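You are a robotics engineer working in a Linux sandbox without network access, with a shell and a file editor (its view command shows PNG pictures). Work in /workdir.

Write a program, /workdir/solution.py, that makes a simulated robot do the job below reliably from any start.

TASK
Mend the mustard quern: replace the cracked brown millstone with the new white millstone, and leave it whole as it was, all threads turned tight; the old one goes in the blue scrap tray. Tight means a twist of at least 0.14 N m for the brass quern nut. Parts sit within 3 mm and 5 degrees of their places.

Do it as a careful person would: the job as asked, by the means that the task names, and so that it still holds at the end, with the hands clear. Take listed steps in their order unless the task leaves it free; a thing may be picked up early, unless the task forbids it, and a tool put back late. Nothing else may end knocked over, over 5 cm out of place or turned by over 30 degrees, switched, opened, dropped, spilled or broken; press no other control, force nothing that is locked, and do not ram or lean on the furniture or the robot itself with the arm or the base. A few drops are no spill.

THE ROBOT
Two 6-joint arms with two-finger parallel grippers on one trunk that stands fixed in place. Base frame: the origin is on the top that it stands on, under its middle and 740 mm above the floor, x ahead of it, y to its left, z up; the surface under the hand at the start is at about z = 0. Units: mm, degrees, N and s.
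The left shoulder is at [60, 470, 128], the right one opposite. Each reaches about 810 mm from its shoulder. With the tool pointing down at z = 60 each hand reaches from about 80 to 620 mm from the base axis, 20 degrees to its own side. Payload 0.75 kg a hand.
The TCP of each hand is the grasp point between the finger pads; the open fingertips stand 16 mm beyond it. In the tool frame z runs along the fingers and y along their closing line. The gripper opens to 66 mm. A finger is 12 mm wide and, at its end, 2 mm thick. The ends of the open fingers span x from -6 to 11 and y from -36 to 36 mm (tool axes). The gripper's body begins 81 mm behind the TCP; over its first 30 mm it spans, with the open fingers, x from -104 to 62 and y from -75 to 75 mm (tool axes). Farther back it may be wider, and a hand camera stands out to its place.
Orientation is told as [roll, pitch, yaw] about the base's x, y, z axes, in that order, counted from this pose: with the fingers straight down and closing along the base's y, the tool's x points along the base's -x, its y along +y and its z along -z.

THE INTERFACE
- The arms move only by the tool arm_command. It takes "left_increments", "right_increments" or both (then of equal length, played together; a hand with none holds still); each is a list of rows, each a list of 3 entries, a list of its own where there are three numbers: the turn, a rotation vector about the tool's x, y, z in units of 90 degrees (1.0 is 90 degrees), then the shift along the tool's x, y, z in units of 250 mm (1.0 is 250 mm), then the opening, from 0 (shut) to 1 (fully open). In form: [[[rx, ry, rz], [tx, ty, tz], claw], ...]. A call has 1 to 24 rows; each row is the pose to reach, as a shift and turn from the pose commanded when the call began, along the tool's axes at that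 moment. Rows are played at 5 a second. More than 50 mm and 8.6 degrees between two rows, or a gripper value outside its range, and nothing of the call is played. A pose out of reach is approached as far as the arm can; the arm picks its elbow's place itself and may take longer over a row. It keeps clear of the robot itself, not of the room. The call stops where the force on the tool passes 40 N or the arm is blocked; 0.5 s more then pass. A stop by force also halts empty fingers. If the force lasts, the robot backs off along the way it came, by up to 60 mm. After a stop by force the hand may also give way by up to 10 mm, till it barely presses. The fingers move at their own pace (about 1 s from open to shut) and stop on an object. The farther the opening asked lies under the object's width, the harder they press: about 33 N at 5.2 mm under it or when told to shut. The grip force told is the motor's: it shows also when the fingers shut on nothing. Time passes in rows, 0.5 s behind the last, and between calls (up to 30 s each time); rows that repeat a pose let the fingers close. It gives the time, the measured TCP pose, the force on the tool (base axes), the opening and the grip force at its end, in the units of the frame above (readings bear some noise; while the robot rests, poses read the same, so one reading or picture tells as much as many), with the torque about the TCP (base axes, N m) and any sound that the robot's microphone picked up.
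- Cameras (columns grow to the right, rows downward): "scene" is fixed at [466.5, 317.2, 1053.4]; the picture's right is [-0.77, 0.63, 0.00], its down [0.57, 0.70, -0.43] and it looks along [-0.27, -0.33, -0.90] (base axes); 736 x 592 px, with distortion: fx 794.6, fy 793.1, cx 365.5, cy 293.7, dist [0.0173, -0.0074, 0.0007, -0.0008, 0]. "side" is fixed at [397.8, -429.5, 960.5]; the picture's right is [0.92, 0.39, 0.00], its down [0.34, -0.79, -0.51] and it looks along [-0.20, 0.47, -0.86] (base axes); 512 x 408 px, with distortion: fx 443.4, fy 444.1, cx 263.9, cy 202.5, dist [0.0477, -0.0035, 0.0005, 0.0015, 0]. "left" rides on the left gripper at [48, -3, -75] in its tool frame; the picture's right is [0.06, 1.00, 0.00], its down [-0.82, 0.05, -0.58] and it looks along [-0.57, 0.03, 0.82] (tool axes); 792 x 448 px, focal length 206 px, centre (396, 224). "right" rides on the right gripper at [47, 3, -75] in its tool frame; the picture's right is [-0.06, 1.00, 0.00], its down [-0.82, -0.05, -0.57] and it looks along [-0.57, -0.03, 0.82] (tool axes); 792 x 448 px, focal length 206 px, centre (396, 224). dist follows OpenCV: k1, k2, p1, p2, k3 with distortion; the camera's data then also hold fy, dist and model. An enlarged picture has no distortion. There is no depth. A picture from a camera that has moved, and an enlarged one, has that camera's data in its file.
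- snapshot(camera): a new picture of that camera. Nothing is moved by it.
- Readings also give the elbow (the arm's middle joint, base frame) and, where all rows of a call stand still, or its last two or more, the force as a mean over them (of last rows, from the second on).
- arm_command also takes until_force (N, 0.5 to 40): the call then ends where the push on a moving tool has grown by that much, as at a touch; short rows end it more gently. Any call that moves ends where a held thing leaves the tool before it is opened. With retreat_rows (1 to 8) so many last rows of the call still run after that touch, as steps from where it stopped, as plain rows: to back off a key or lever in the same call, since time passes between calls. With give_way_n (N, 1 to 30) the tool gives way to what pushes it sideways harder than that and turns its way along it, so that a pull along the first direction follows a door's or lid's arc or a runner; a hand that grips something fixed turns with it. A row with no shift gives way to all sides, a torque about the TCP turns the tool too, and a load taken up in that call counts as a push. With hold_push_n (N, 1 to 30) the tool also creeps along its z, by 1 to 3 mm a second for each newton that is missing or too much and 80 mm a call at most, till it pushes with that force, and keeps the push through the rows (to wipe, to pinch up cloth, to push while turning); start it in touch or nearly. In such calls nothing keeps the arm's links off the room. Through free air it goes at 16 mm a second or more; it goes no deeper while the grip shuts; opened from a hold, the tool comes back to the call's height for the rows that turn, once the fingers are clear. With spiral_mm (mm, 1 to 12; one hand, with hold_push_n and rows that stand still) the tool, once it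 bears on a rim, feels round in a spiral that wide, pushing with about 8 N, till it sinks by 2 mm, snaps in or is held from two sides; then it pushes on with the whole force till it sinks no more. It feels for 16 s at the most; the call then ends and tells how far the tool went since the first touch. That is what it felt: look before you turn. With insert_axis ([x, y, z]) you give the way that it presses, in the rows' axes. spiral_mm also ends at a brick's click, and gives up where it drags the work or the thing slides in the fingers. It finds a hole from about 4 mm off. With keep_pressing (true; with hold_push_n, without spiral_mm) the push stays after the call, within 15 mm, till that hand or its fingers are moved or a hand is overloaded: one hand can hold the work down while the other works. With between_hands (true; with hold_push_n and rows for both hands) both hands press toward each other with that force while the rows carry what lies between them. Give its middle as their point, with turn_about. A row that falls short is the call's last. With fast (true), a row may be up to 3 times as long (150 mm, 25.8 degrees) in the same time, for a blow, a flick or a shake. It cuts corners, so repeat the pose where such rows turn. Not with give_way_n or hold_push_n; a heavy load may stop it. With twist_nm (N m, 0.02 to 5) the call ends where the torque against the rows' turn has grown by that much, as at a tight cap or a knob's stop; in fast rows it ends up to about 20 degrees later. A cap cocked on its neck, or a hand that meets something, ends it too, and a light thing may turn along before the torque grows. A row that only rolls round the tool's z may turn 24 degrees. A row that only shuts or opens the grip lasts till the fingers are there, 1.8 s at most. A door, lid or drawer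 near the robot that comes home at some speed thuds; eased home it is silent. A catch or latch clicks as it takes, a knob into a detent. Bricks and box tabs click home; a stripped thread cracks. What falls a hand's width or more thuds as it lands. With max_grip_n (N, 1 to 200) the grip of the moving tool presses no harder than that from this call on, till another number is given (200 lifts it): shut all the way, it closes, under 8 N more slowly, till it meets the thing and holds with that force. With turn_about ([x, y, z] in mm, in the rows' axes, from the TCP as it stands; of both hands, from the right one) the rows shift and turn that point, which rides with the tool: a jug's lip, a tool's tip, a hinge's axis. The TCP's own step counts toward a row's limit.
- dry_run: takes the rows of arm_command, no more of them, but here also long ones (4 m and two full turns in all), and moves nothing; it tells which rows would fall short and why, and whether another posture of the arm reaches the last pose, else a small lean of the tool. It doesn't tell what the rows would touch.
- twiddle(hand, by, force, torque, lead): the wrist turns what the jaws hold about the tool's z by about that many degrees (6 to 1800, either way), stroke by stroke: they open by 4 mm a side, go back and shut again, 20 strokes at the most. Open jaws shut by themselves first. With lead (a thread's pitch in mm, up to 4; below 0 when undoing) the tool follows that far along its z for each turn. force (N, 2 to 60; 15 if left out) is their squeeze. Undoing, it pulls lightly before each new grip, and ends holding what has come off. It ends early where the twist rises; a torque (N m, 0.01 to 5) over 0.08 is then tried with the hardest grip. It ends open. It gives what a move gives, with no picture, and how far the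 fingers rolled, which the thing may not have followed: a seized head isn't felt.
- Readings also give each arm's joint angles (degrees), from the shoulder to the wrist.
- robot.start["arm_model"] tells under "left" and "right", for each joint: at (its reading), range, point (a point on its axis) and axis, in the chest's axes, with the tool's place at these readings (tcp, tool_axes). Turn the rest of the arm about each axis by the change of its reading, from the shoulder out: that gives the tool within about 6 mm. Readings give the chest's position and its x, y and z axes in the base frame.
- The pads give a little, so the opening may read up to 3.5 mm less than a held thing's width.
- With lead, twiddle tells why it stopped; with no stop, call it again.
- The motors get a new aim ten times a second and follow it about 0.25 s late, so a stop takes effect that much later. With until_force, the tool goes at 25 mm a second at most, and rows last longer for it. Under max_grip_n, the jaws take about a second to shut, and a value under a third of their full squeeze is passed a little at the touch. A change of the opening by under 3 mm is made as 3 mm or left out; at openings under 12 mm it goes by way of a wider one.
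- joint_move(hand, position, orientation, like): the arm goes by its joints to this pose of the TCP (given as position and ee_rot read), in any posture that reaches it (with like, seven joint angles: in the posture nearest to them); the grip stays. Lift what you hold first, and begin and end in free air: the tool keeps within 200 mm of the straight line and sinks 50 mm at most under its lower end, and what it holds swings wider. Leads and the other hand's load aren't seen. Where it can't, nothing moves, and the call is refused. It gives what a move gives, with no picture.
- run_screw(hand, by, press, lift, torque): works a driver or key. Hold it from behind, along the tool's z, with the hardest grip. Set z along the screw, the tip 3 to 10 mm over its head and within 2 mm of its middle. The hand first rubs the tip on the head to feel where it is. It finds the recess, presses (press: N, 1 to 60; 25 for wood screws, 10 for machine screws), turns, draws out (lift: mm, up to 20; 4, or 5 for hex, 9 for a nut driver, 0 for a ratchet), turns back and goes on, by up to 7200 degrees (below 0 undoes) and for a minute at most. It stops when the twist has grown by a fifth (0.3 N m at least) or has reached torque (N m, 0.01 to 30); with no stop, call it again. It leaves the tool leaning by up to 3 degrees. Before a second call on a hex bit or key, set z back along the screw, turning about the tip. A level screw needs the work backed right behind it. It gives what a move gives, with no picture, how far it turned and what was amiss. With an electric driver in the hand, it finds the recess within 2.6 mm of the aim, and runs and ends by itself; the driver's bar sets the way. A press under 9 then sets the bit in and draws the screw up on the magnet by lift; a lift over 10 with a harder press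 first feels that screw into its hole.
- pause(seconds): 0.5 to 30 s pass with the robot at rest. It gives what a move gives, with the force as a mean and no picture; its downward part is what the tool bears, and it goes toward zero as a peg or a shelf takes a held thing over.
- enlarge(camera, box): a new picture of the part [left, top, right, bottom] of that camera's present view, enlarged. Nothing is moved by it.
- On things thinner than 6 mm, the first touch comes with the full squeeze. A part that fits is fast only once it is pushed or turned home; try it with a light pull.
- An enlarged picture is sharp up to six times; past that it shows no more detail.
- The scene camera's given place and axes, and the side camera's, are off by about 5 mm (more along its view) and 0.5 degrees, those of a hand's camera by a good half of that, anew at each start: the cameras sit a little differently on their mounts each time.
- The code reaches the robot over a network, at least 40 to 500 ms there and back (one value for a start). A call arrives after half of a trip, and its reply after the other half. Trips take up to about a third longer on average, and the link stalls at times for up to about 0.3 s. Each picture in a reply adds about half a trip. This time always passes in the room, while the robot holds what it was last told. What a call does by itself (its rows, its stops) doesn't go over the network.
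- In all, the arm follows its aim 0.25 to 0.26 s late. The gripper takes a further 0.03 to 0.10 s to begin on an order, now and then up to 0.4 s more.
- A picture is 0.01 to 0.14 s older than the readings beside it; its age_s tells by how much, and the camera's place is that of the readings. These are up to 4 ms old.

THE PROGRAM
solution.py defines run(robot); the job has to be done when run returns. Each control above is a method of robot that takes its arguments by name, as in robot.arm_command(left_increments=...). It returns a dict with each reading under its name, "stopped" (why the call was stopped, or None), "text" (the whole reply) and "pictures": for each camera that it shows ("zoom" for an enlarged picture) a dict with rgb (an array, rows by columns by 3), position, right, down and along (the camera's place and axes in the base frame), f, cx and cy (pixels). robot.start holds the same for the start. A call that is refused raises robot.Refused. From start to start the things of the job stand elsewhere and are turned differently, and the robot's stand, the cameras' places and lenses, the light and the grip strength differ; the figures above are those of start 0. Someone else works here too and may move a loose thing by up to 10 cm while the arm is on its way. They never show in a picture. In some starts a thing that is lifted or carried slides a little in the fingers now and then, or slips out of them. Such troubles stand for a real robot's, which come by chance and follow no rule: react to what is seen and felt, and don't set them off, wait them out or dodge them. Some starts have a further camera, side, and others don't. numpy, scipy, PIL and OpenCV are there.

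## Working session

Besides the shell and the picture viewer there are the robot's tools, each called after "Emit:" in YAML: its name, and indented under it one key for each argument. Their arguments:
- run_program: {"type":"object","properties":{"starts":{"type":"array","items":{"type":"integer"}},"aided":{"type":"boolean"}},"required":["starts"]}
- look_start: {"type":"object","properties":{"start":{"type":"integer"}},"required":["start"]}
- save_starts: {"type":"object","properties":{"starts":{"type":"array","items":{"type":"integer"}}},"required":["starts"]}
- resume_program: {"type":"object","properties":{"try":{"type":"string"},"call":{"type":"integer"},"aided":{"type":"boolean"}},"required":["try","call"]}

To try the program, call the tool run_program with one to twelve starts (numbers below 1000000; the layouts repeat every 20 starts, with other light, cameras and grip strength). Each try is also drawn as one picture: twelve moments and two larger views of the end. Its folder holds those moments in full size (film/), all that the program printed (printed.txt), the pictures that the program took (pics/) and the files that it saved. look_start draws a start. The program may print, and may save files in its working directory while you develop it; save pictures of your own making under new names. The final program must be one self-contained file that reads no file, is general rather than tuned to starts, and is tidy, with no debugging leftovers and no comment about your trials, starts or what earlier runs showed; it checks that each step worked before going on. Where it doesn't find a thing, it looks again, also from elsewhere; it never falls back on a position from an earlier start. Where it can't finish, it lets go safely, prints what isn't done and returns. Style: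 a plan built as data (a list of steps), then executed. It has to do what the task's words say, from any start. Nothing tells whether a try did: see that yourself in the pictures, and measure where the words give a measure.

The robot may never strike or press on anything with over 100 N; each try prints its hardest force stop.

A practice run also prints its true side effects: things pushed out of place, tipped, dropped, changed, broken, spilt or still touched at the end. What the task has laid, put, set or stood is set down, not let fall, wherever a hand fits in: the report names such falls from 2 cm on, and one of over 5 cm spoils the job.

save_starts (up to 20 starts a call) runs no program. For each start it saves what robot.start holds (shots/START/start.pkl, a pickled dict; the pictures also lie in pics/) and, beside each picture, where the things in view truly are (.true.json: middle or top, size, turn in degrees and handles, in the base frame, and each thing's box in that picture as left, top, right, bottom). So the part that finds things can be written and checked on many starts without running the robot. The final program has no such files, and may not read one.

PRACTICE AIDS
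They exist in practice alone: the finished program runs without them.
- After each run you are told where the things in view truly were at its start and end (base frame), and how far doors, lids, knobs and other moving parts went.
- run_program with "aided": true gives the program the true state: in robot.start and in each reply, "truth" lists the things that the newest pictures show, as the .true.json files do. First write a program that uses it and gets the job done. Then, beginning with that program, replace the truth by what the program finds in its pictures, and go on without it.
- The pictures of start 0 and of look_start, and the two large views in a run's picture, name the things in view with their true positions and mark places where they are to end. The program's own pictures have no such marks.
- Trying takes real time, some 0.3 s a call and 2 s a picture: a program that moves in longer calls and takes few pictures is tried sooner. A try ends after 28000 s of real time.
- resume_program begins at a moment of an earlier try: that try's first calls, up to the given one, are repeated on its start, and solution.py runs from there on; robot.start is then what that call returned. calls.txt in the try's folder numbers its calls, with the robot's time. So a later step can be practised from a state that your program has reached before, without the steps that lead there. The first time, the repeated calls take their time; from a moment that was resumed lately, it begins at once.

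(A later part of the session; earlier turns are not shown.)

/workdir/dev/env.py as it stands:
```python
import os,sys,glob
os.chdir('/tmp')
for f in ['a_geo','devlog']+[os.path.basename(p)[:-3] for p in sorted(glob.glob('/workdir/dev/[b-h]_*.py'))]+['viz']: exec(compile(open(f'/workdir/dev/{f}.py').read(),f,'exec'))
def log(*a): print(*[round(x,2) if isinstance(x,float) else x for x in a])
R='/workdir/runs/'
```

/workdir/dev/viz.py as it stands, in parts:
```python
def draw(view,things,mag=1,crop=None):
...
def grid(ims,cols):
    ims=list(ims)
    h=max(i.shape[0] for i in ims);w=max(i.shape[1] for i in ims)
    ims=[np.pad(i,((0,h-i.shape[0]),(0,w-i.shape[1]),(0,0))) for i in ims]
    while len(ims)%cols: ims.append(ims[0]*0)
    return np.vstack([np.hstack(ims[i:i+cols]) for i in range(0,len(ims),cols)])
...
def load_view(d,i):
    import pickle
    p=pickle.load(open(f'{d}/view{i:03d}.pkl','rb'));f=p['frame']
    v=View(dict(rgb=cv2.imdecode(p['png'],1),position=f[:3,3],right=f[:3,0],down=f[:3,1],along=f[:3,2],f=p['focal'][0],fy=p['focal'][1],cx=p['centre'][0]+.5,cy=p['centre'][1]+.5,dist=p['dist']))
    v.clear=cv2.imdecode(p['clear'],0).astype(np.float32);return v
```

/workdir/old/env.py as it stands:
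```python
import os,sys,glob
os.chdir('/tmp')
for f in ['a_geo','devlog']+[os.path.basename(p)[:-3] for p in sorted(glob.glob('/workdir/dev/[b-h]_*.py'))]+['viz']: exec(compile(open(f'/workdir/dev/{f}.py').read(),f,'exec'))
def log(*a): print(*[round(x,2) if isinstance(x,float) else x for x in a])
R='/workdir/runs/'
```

View /tmp/m.png

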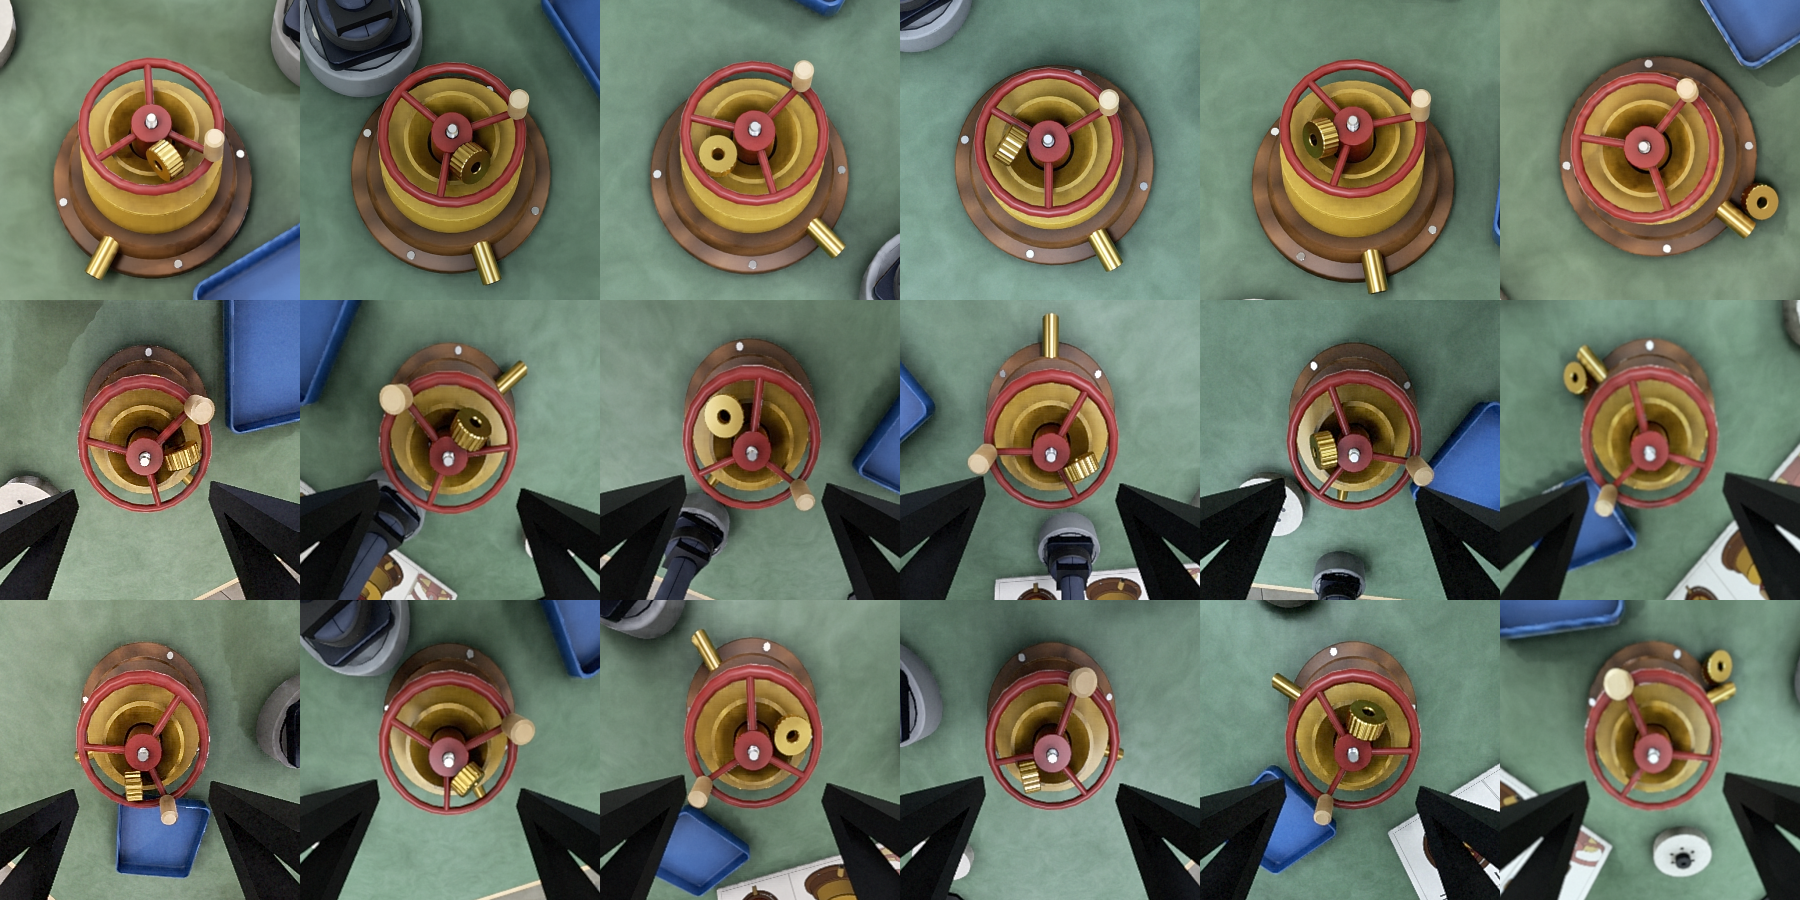

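```bash
cd /workdir && echo '{"stop":true,"cases":[["hand wheel","wheel off",[2,70],[140,141]],["cracked millstone","cracked",[2,110],[140,141]]]}' > dev/gremlin.txt
```

```text
(no output)
```

Emit:
run_program:
  starts: [120,121,122,123,126,127,128,129,130,132,134,139]
  aided: true

```text
start 120: the program ran to its end; ended at 376 s after 172 calls; force stops 0; side effects: none; picture: runs/038_start120/film.png
truly, at the start (base frame, mm): new white millstone middle [147.0, -279.0, 21.0], turned 156.0 degrees; yellow stone cover middle [182.0, -70.0, 73.0], turned 90.0 degrees; red hand wheel middle [182.0, -69.0, 122.0], turned 90.0 degrees; brass quern nut middle [182.0, -70.0, 133.0], turned 90.0 degrees; cracked brown millstone middle [182.0, -70.0, 69.0], turned 90.0 degrees; quern scrap top [233.0, 105.0, 4.0], turned 60.0 degrees
truly, at the end (base frame, mm): new white millstone middle [147.0, -279.0, 21.0], turned 156.0 degrees; yellow stone cover middle [0.0, -275.0, 38.0], turned 120.0 degrees; red hand wheel middle [338.0, -278.0, 32.0], turned 90.0 degrees; brass quern nut middle [360.0, -138.0, 7.0], turned -23.0 degrees; cracked brown millstone middle [182.0, -70.0, 69.0], turned 90.0 degrees; quern scrap top [233.0, 105.0, 4.0], turned 60.0 degrees; blue scrap tray middle [233.0, 105.0, 15.0], turned 60.0 degrees; quern leaflet middle [-166.0, 38.0, 133.0], turned 89.0 degrees

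start 121: the program ran to its end; ended at 229 s after 120 calls; force stops 0; side effects: none; picture: runs/038_start121/film.png
truly, at the start (base frame, mm): new white millstone middle [349.0, 152.0, 21.0], turned -33.0 degrees; yellow stone cover middle [268.0, -80.0, 73.0], turned -90.0 degrees; red hand wheel middle [268.0, -81.0, 122.0], turned -90.0 degrees; brass quern nut middle [268.0, -80.0, 133.0], turned -90.0 degrees; cracked brown millstone middle [268.0, -80.0, 69.0], turned -90.0 degrees; quern scrap top [312.0, -268.0, 4.0], turned -67.0 degrees; blue scrap tray middle [312.0, -268.0, 15.0], turned -67.0 degrees; quern leaflet middle [579.0, -53.0, 133.0], turned -99.0 degrees
truly, at the end (base frame, mm): new white millstone middle [349.0, 152.0, 21.0], turned -33.0 degrees; yellow stone cover middle [266.0, -80.0, 73.0], turned -90.0 degrees; red hand wheel middle [101.0, -115.0, 18.0], turned -1.0 degrees; brass quern nut middle [123.0, -215.0, 7.0], turned 27.0 degrees; cracked brown millstone middle [268.0, -80.0, 69.0], turned -90.0 degrees; quern scrap top [312.0, -268.0, 4.0], turned -67.0 degrees; blue scrap tray middle [312.0, -268.0, 15.0], turned -67.0 degrees; quern leaflet middle [579.0, -53.0, 133.0], turned -99.0 degrees

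start 122: the program ran to its end; ended at 317 s after 158 calls; force stops 0; side effects: quern old was dropped, not set down; picture: runs/038_start122/film.png
truly, at the start (base frame, mm): new white millstone middle [290.0, 202.0, 21.0], turned -172.0 degrees; yellow stone cover middle [218.0, 70.0, 73.0], turned -90.0 degrees; red hand wheel middle [218.0, 69.0, 122.0], turned -90.0 degrees; brass quern nut middle [218.0, 70.0, 133.0], turned -90.0 degrees; cracked brown millstone middle [218.0, 70.0, 69.0], turned -90.0 degrees; quern scrap top [185.0, -180.0, 4.0], turned -110.0 degrees; quern leaflet middle [483.0, 86.0, 133.0], turned -88.0 degrees; blue scrap tray middle [185.0, -180.0, 15.0], turned -110.0 degrees
truly, at the end (base frame, mm): new white millstone middle [290.0, 202.0, 21.0], turned -172.0 degrees; yellow stone cover middle [189.0, 264.0, 38.0], turned -90.0 degrees; red hand wheel middle [-33.0, 222.0, 32.0], turned -179.0 degrees; brass quern nut middle [108.0, 223.0, 7.0], turned 179.0 degrees; cracked brown millstone middle [260.0, -80.0, 50.0], turned -3.0 degrees; quern scrap top [183.0, -185.0, 4.0], turned -109.0 degrees; quern leaflet middle [483.0, 86.0, 133.0], turned -88.0 degrees; blue scrap tray middle [183.0, -185.0, 15.0], turned -109.0 degrees

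start 123: the program ran to its end; ended at 273 s after 120 calls; force stops 0; side effects: none; picture: runs/038_start123/film.png
truly, at the start (base frame, mm): new white millstone middle [218.0, 174.0, 21.0], turned 178.0 degrees; yellow stone cover middle [168.0, 20.0, 73.0], turned -90.0 degrees; red hand wheel middle [168.0, 19.0, 122.0], turned -90.0 degrees; brass quern nut middle [168.0, 20.0, 133.0], turned -90.0 degrees; cracked brown millstone middle [168.0, 20.0, 69.0], turned -90.0 degrees; quern scrap top [197.0, -165.0, 4.0], turned -77.0 degrees; quern leaflet middle [444.0, -103.0, 133.0], turned -88.0 degrees; blue scrap tray middle [197.0, -165.0, 15.0], turned -77.0 degrees
truly, at the end (base frame, mm): new white millstone middle [218.0, 174.0, 21.0], turned 178.0 degrees; yellow stone cover middle [167.0, 21.0, 73.0], turned -90.0 degrees; red hand wheel middle [154.0, 30.0, 140.0], turned -87.0 degrees; brass quern nut middle [102.0, 243.0, 7.0], turned -88.0 degrees; cracked brown millstone middle [168.0, 20.0, 69.0], turned -90.0 degrees; quern scrap top [197.0, -165.0, 4.0], turned -77.0 degrees; blue scrap tray middle [197.0, -165.0, 15.0], turned -77.0 degrees; quern leaflet middle [444.0, -103.0, 133.0], turned -88.0 degrees

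start 126: the program ran to its end; ended at 714 s after 336 calls; force stops 0; side effects: none; picture: runs/038_start126/film.png
truly, at the start (base frame, mm): new white millstone middle [126.0, -197.0, 21.0], turned 79.0 degrees; yellow stone cover middle [132.0, 30.0, 73.0], turned 90.0 degrees; red hand wheel middle [132.0, 31.0, 122.0], turned 90.0 degrees; brass quern nut middle [132.0, 30.0, 133.0], turned 90.0 degrees; cracked brown millstone middle [132.0, 30.0, 69.0], turned 90.0 degrees; quern scrap top [83.0, 235.0, 4.0], turned 87.0 degrees; blue scrap tray middle [83.0, 235.0, 15.0], turned 87.0 degrees
truly, at the end (base frame, mm): new white millstone middle [132.0, 30.0, 69.0], turned 29.0 degrees; yellow stone cover middle [132.0, 30.0, 73.0], turned 90.0 degrees; red hand wheel middle [132.0, 31.0, 122.0], turned 90.0 degrees; brass quern nut middle [132.0, 30.0, 133.0], turned 139.0 degrees; cracked brown millstone middle [84.0, 235.0, 25.0], turned 30.0 degrees; quern scrap top [83.0, 235.0, 4.0], turned 87.0 degrees; blue scrap tray middle [83.0, 235.0, 15.0], turned 87.0 degrees
The quern is mended.

start 127: the program ran to its end; ended at 227 s after 117 calls; force stops 0; side effects: none; picture: runs/038_start127/film.png
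truly, at the start (base frame, mm): new white millstone middle [167.0, -207.0, 21.0], turned -41.0 degrees; yellow stone cover middle [132.0, 30.0, 73.0], turned 90.0 degrees; red hand wheel middle [132.0, 31.0, 122.0], turned 90.0 degrees; brass quern nut middle [132.0, 30.0, 133.0], turned 90.0 degrees; cracked brown millstone middle [132.0, 30.0, 69.0], turned 90.0 degrees; quern scrap top [72.0, 237.0, 4.0], turned 101.0 degrees; blue scrap tray middle [72.0, 237.0, 15.0], turned 101.0 degrees
truly, at the end (base frame, mm): new white millstone middle [167.0, -207.0, 21.0], turned -41.0 degrees; yellow stone cover middle [132.0, 30.0, 73.0], turned 90.0 degrees; red hand wheel middle [132.0, 31.0, 122.0], turned 74.0 degrees; brass quern nut middle [271.0, 160.0, 7.0], turned -15.0 degrees; cracked brown millstone middle [132.0, 30.0, 69.0], turned 90.0 degrees; quern scrap top [72.0, 237.0, 4.0], turned 101.0 degrees; blue scrap tray middle [72.0, 237.0, 15.0], turned 101.0 degrees; quern leaflet middle [-170.0, -39.0, 133.0], turned 93.0 degrees

start 128: the program ran to its end; ended at 618 s after 300 calls; force stops 0; side effects: none; picture: runs/038_start128/film.png
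truly, at the start (base frame, mm): new white millstone middle [308.0, 224.0, 21.0], turned -36.0 degrees; yellow stone cover middle [168.0, 20.0, 73.0], turned -90.0 degrees; red hand wheel middle [168.0, 19.0, 122.0], turned -90.0 degrees; brass quern nut middle [168.0, 20.0, 133.0], turned -90.0 degrees; cracked brown millstone middle [168.0, 20.0, 69.0], turned -90.0 degrees; quern scrap top [293.0, -185.0, 4.0], turned -76.0 degrees; blue scrap tray middle [293.0, -185.0, 15.0], turned -76.0 degrees; quern leaflet middle [536.0, -33.0, 133.0], turned -100.0 degrees
truly, at the end (base frame, mm): new white millstone middle [168.0, 21.0, 69.0], turned -30.0 degrees; yellow stone cover middle [167.0, 20.0, 73.0], turned -90.0 degrees; red hand wheel middle [168.0, 19.0, 122.0], turned -90.0 degrees; brass quern nut middle [168.0, 20.0, 133.0], turned 9.0 degrees; cracked brown millstone middle [293.0, -185.0, 25.0], turned -90.0 degrees; quern scrap top [293.0, -185.0, 4.0], turned -76.0 degrees; blue scrap tray middle [293.0, -185.0, 15.0], turned -76.0 degrees
The quern is mended.

start 129: the program ran to its end; ended at 690 s after 312 calls; force stops 1, the hardest at 40 N; side effects: none; picture: runs/038_start129/film.png
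truly, at the start (base frame, mm): new white millstone middle [255.0, 183.0, 21.0], turned -106.0 degrees; yellow stone cover middle [218.0, -30.0, 73.0], turned -90.0 degrees; red hand wheel middle [218.0, -31.0, 122.0], turned -90.0 degrees; brass quern nut middle [218.0, -30.0, 133.0], turned -90.0 degrees; cracked brown millstone middle [218.0, -30.0, 69.0], turned -90.0 degrees; quern scrap top [243.0, -224.0, 4.0], turned -109.0 degrees; blue scrap tray middle [243.0, -224.0, 15.0], turned -109.0 degrees; quern leaflet middle [529.0, -40.0, 133.0], turned -70.0 degrees
truly, at the end (base frame, mm): new white millstone middle [218.0, -29.0, 69.0], turned -85.0 degrees; yellow stone cover middle [218.0, -28.0, 73.0], turned -90.0 degrees; red hand wheel middle [218.0, -31.0, 122.0], turned -90.0 degrees; brass quern nut middle [218.0, -30.0, 133.0], turned -23.0 degrees; cracked brown millstone middle [243.0, -223.0, 25.0], turned -89.0 degrees; quern scrap top [243.0, -224.0, 4.0], turned -109.0 degrees; blue scrap tray middle [243.0, -224.0, 15.0], turned -109.0 degrees
The quern is mended.

start 130: the program ran to its end; ended at 237 s after 117 calls; force stops 0; side effects: none; picture: runs/038_start130/film.png
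truly, at the start (base frame, mm): new white millstone middle [164.0, 180.0, 21.0], turned 97.0 degrees; yellow stone cover middle [268.0, 20.0, 73.0], turned -90.0 degrees; red hand wheel middle [268.0, 19.0, 122.0], turned -90.0 degrees; brass quern nut middle [268.0, 20.0, 133.0], turned -90.0 degrees; cracked brown millstone middle [268.0, 20.0, 69.0], turned -90.0 degrees; quern scrap top [278.0, -178.0, 4.0], turned -91.0 degrees; blue scrap tray middle [278.0, -178.0, 15.0], turned -91.0 degrees; quern leaflet middle [526.0, 138.0, 133.0], turned -102.0 degrees
truly, at the end (base frame, mm): new white millstone middle [164.0, 180.0, 21.0], turned 97.0 degrees; yellow stone cover middle [268.0, 18.0, 73.0], turned -89.0 degrees; red hand wheel middle [386.0, 176.0, 18.0], turned 30.0 degrees; brass quern nut middle [316.0, 202.0, 7.0], turned -27.0 degrees; cracked brown millstone middle [268.0, 20.0, 69.0], turned -90.0 degrees; quern scrap top [278.0, -178.0, 4.0], turned -91.0 degrees; blue scrap tray middle [278.0, -178.0, 15.0], turned -91.0 degrees; quern leaflet middle [526.0, 138.0, 133.0], turned -102.0 degrees

start 132: the program ran to its end; ended at 247 s after 112 calls; force stops 0; side effects: none; picture: runs/038_start132/film.png
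truly, at the start (base frame, mm): new white millstone middle [72.0, -245.0, 21.0], turned 3.0 degrees; yellow stone cover middle [182.0, 30.0, 73.0], turned 90.0 degrees; red hand wheel middle [182.0, 31.0, 122.0], turned 90.0 degrees; brass quern nut middle [182.0, 30.0, 133.0], turned 90.0 degrees; cracked brown millstone middle [182.0, 30.0, 69.0], turned 90.0 degrees; quern scrap top [217.0, 269.0, 4.0], turned 122.0 degrees; blue scrap tray middle [217.0, 269.0, 15.0], turned 122.0 degrees
truly, at the end (base frame, mm): new white millstone middle [72.0, -245.0, 21.0], turned 3.0 degrees; yellow stone cover middle [182.0, 31.0, 73.0], turned 89.0 degrees; red hand wheel middle [181.0, 68.0, 130.0], turned 6.0 degrees; brass quern nut middle [335.0, 127.0, 7.0], turned 54.0 degrees; cracked brown millstone middle [182.0, 30.0, 69.0], turned 90.0 degrees; quern scrap top [217.0, 269.0, 4.0], turned 122.0 degrees; blue scrap tray middle [217.0, 269.0, 15.0], turned 122.0 degrees; quern leaflet middle [-186.0, -76.0, 133.0], turned 97.0 degrees

start 134: the program ran to its end; ended at 206 s after 107 calls; force stops 0; side effects: none; picture: runs/038_start134/film.png
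truly, at the start (base frame, mm): new white millstone middle [254.0, 104.0, 21.0], turned 120.0 degrees; yellow stone cover middle [268.0, -80.0, 73.0], turned -90.0 degrees; red hand wheel middle [268.0, -81.0, 122.0], turned -90.0 degrees; brass quern nut middle [268.0, -80.0, 133.0], turned -90.0 degrees; cracked brown millstone middle [268.0, -80.0, 69.0], turned -90.0 degrees; quern scrap top [210.0, -274.0, 4.0], turned -95.0 degrees; blue scrap tray middle [210.0, -274.0, 15.0], turned -95.0 degrees; quern leaflet middle [540.0, 14.0, 133.0], turned -80.0 degrees
truly, at the end (base frame, mm): new white millstone middle [254.0, 104.0, 21.0], turned 120.0 degrees; yellow stone cover middle [267.0, -79.0, 73.0], turned -90.0 degrees; red hand wheel middle [433.0, -235.0, 18.0], turned 165.0 degrees; brass quern nut middle [399.0, -264.0, 7.0], turned -154.0 degrees; cracked brown millstone middle [268.0, -80.0, 69.0], turned -90.0 degrees; quern scrap top [210.0, -274.0, 4.0], turned -95.0 degrees; blue scrap tray middle [210.0, -274.0, 15.0], turned -95.0 degrees; quern leaflet middle [540.0, 14.0, 133.0], turned -80.0 degrees

start 139: the program ran to its end; ended at 235 s after 116 calls; force stops 0; side effects: none; picture: runs/038_start139/film.png
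truly, at the start (base frame, mm): new white millstone middle [137.0, 125.0, 21.0], turned -80.0 degrees; yellow stone cover middle [268.0, 20.0, 73.0], turned -90.0 degrees; red hand wheel middle [268.0, 19.0, 122.0], turned -90.0 degrees; brass quern nut middle [268.0, 20.0, 133.0], turned -90.0 degrees; cracked brown millstone middle [268.0, 20.0, 69.0], turned -90.0 degrees; quern scrap top [232.0, -174.0, 4.0], turned -111.0 degrees; blue scrap tray middle [232.0, -174.0, 15.0], turned -111.0 degrees; quern leaflet middle [570.0, 64.0, 133.0], turned -110.0 degrees
truly, at the end (base frame, mm): new white millstone middle [137.0, 125.0, 21.0], turned -80.0 degrees; yellow stone cover middle [268.0, 20.0, 73.0], turned -90.0 degrees; red hand wheel middle [268.0, 19.0, 122.0], turned -95.0 degrees; brass quern nut middle [321.0, 199.0, 7.0], turned -117.0 degrees; cracked brown millstone middle [268.0, 20.0, 69.0], turned -90.0 degrees; quern scrap top [232.0, -174.0, 4.0], turned -111.0 degrees; blue scrap tray middle [232.0, -174.0, 15.0], turned -111.0 degrees; quern leaflet middle [570.0, 64.0, 133.0], turned -110.0 degrees
```

```bash
cd /workdir && for d in runs/038_*; do echo $d $(grep "GREMLIN" $d/log.txt) $(grep TRUTH $d/log.txt | tail -1 | grep -o "WHL[^|]*\|OLD[^|]*") $(grep TROUBLE $d/log.txt); done;  cat > /tmp/t.py <<'E'
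exec(open('/workdir/dev/env.py').read())
ims=[]
for d in sorted(glob.glob(R+'038_*')):
    n=len(glob.glob(d+'/view*')); im=draw(load_view(d,n-3),[]); im=cv2.resize(im,(372,300),interpolation=cv2.INTER_AREA); cv2.putText(im,d[-3:],(3,14),0,.5,(0,255,255)); ims.append(im)
cv2.imwrite('/tmp/m.png',grid(ims,4))
E
python3 /tmp/t.py
```

```text
runs/038_start120 !!! GREMLIN [ 0.32 -2.56 142.97] WHL 338,-278,32 y90 t0 OLD 182,-70,69 y90 t0 !!! TROUBLE the hand wheel slipped out of the fingers !!! TROUBLE the cracked millstone slipped out of the fingers
runs/038_start121 !!! GREMLIN [-31.95 -3.42 159.81] WHL 101,-115,18 y-1 t163 OLD 268,-80,69 y-90 t0 !!! TROUBLE the brass nut slipped out of the fingers !!! TROUBLE the hand wheel slipped out of the fingers
runs/038_start122 !!! GREMLIN [ 4.54 -50.08 160.67] WHL -33,222,32 y-179 t0 OLD 260,-80,50 y-3 t90 !!! TROUBLE the cracked millstone slipped out of the fingers
runs/038_start123 !!! GREMLIN [-34.51 26.21 169.6 ] WHL 154,30,140 y-87 t32 OLD 168,20,69 y-90 t0 !!! TROUBLE the hand wheel slipped out of the fingers
runs/038_start126 WHL 132,31,122 y90 t0 OLD 84,235,25 y30 t0 !!! TROUBLE the hand wheel slipped out of the fingers
runs/038_start127 !!! GREMLIN [ 11.59 6.21 175.08] WHL 132,31,122 y74 t0 OLD 132,30,69 y90 t0 !!! TROUBLE the hand wheel slipped out of the fingers
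runs/038_start128 WHL 168,19,122 y-90 t0 OLD 293,-185,25 y-90 t0
runs/038_start129 WHL 218,-31,122 y-90 t0 OLD 243,-223,25 y-89 t0 !!! TROUBLE the hand wheel slipped out of the fingers
runs/038_start130 !!! GREMLIN [ 37.85 59.65 151.6 ] WHL 386,176,18 y30 t163 OLD 268,20,69 y-90 t0 !!! TROUBLE the hand wheel slipped out of the fingers
runs/038_start132 !!! GREMLIN [-25.81 17.3 162.65] WHL 181,68,130 y6 t66 OLD 182,30,69 y90 t0 !!! TROUBLE the hand wheel slipped out of the fingers
runs/038_start134 !!! GREMLIN [ 23.4 -17.46 169.79] WHL 433,-235,18 y165 t163 OLD 268,-80,69 y-90 t0 !!! TROUBLE the hand wheel slipped out of the fingers
runs/038_start139 !!! GREMLIN [ 4.16 13.81 169.1 ] WHL 268,19,122 y-95 t0 OLD 268,20,69 y-90 t0 !!! TROUBLE the hand wheel slipped out of the fingers
```

View /tmp/m.png

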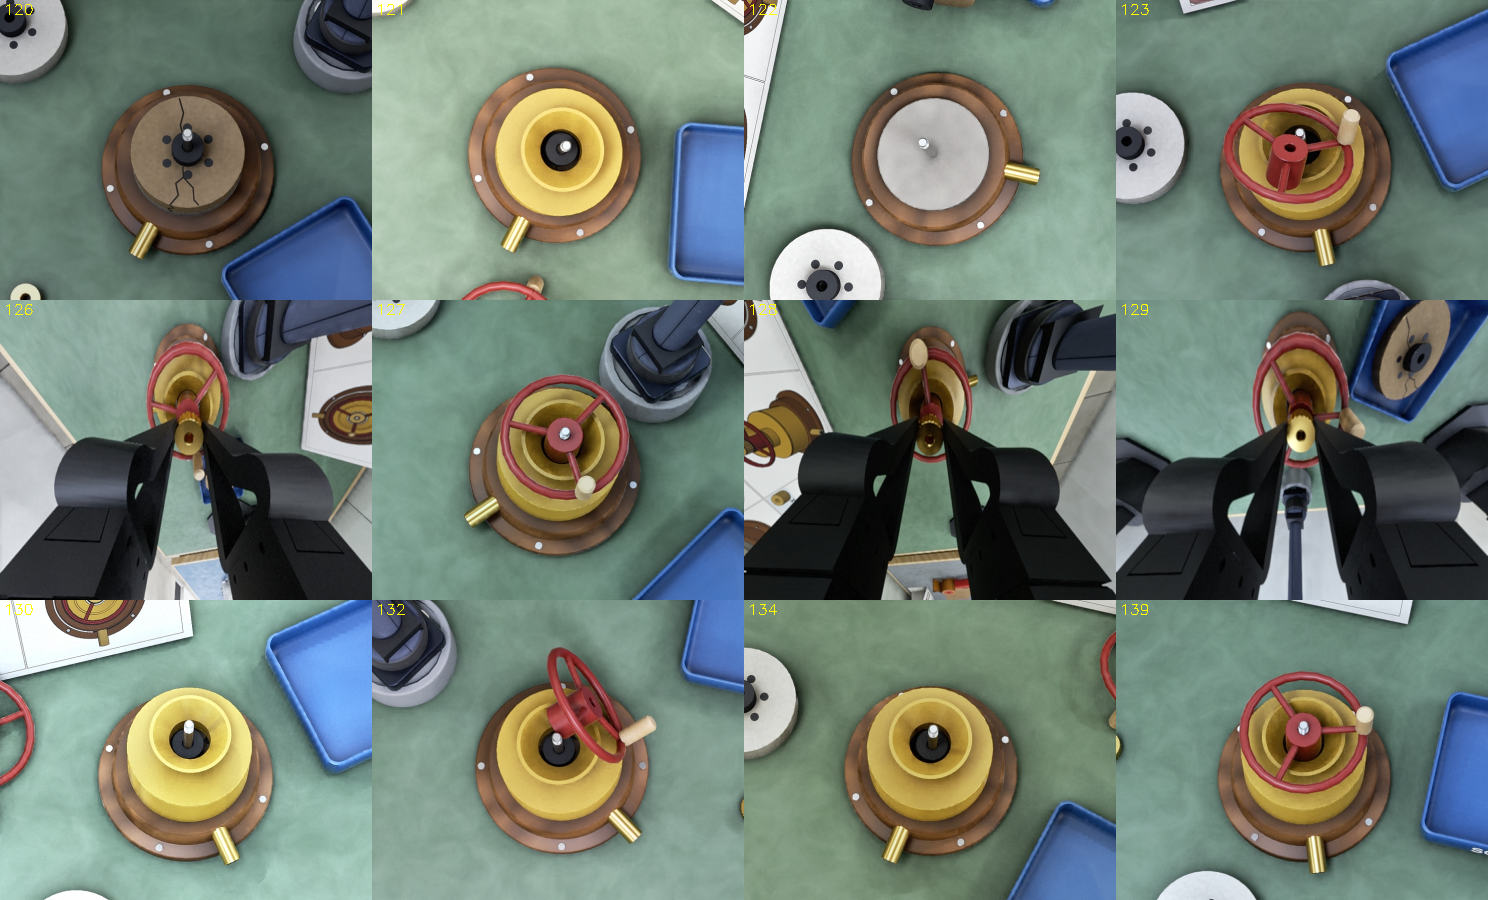

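```bash
cd /workdir; ls; ls dev; wc -l dev/*.py; df -h /workdir | tail -1; ls runs | tail -20
```

```text
__pycache__
build.sh
dev
ev.py
lg.sh
mont.py
mv.py
old
pics
runs
shots
slips.py
solution.py
start0
sv.py
a_geo.py
b_table.py
base0.py
c_shapes.py
d_kin.py
devlog.py
e1.py
e2.py
e_arm.py
edit.py
env.py
f_find.py
fallback_v1.py.txt
g_room.py
gremlin.txt
h_job.py
resume.txt
viz.py
x10.py
x11.py
x3.py
x4.py
x5.py
x6.py
x7.py
x8.py
x9.py
z_plan.py
   143 dev/a_geo.py
   127 dev/b_table.py
    29 dev/base0.py
   263 dev/c_shapes.py
   123 dev/d_kin.py
    73 dev/devlog.py
    17 dev/e1.py
    29 dev/e2.py
   224 dev/e_arm.py
     5 dev/edit.py
     5 dev/env.py
   182 dev/f_find.py
   113 dev/g_room.py
   782 dev/h_job.py
    37 dev/viz.py
    13 dev/x10.py
    41 dev/x11.py
    11 dev/x3.py
    33 dev/x4.py
    35 dev/x5.py
    32 dev/x6.py
    47 dev/x7.py
    16 dev/x8.py
    24 dev/x9.py
    53 dev/z_plan.py
  2457 total
/dev/vda        252G  5.2G   76G   7% /
037_start105
037_start106
037_start107
037_start108
037_start109
037_start110
037_start112
037_start119
038_start120
038_start121
038_start122
038_start123
038_start126
038_start127
038_start128
038_start129
038_start130
038_start132
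038_start134
038_start139
```

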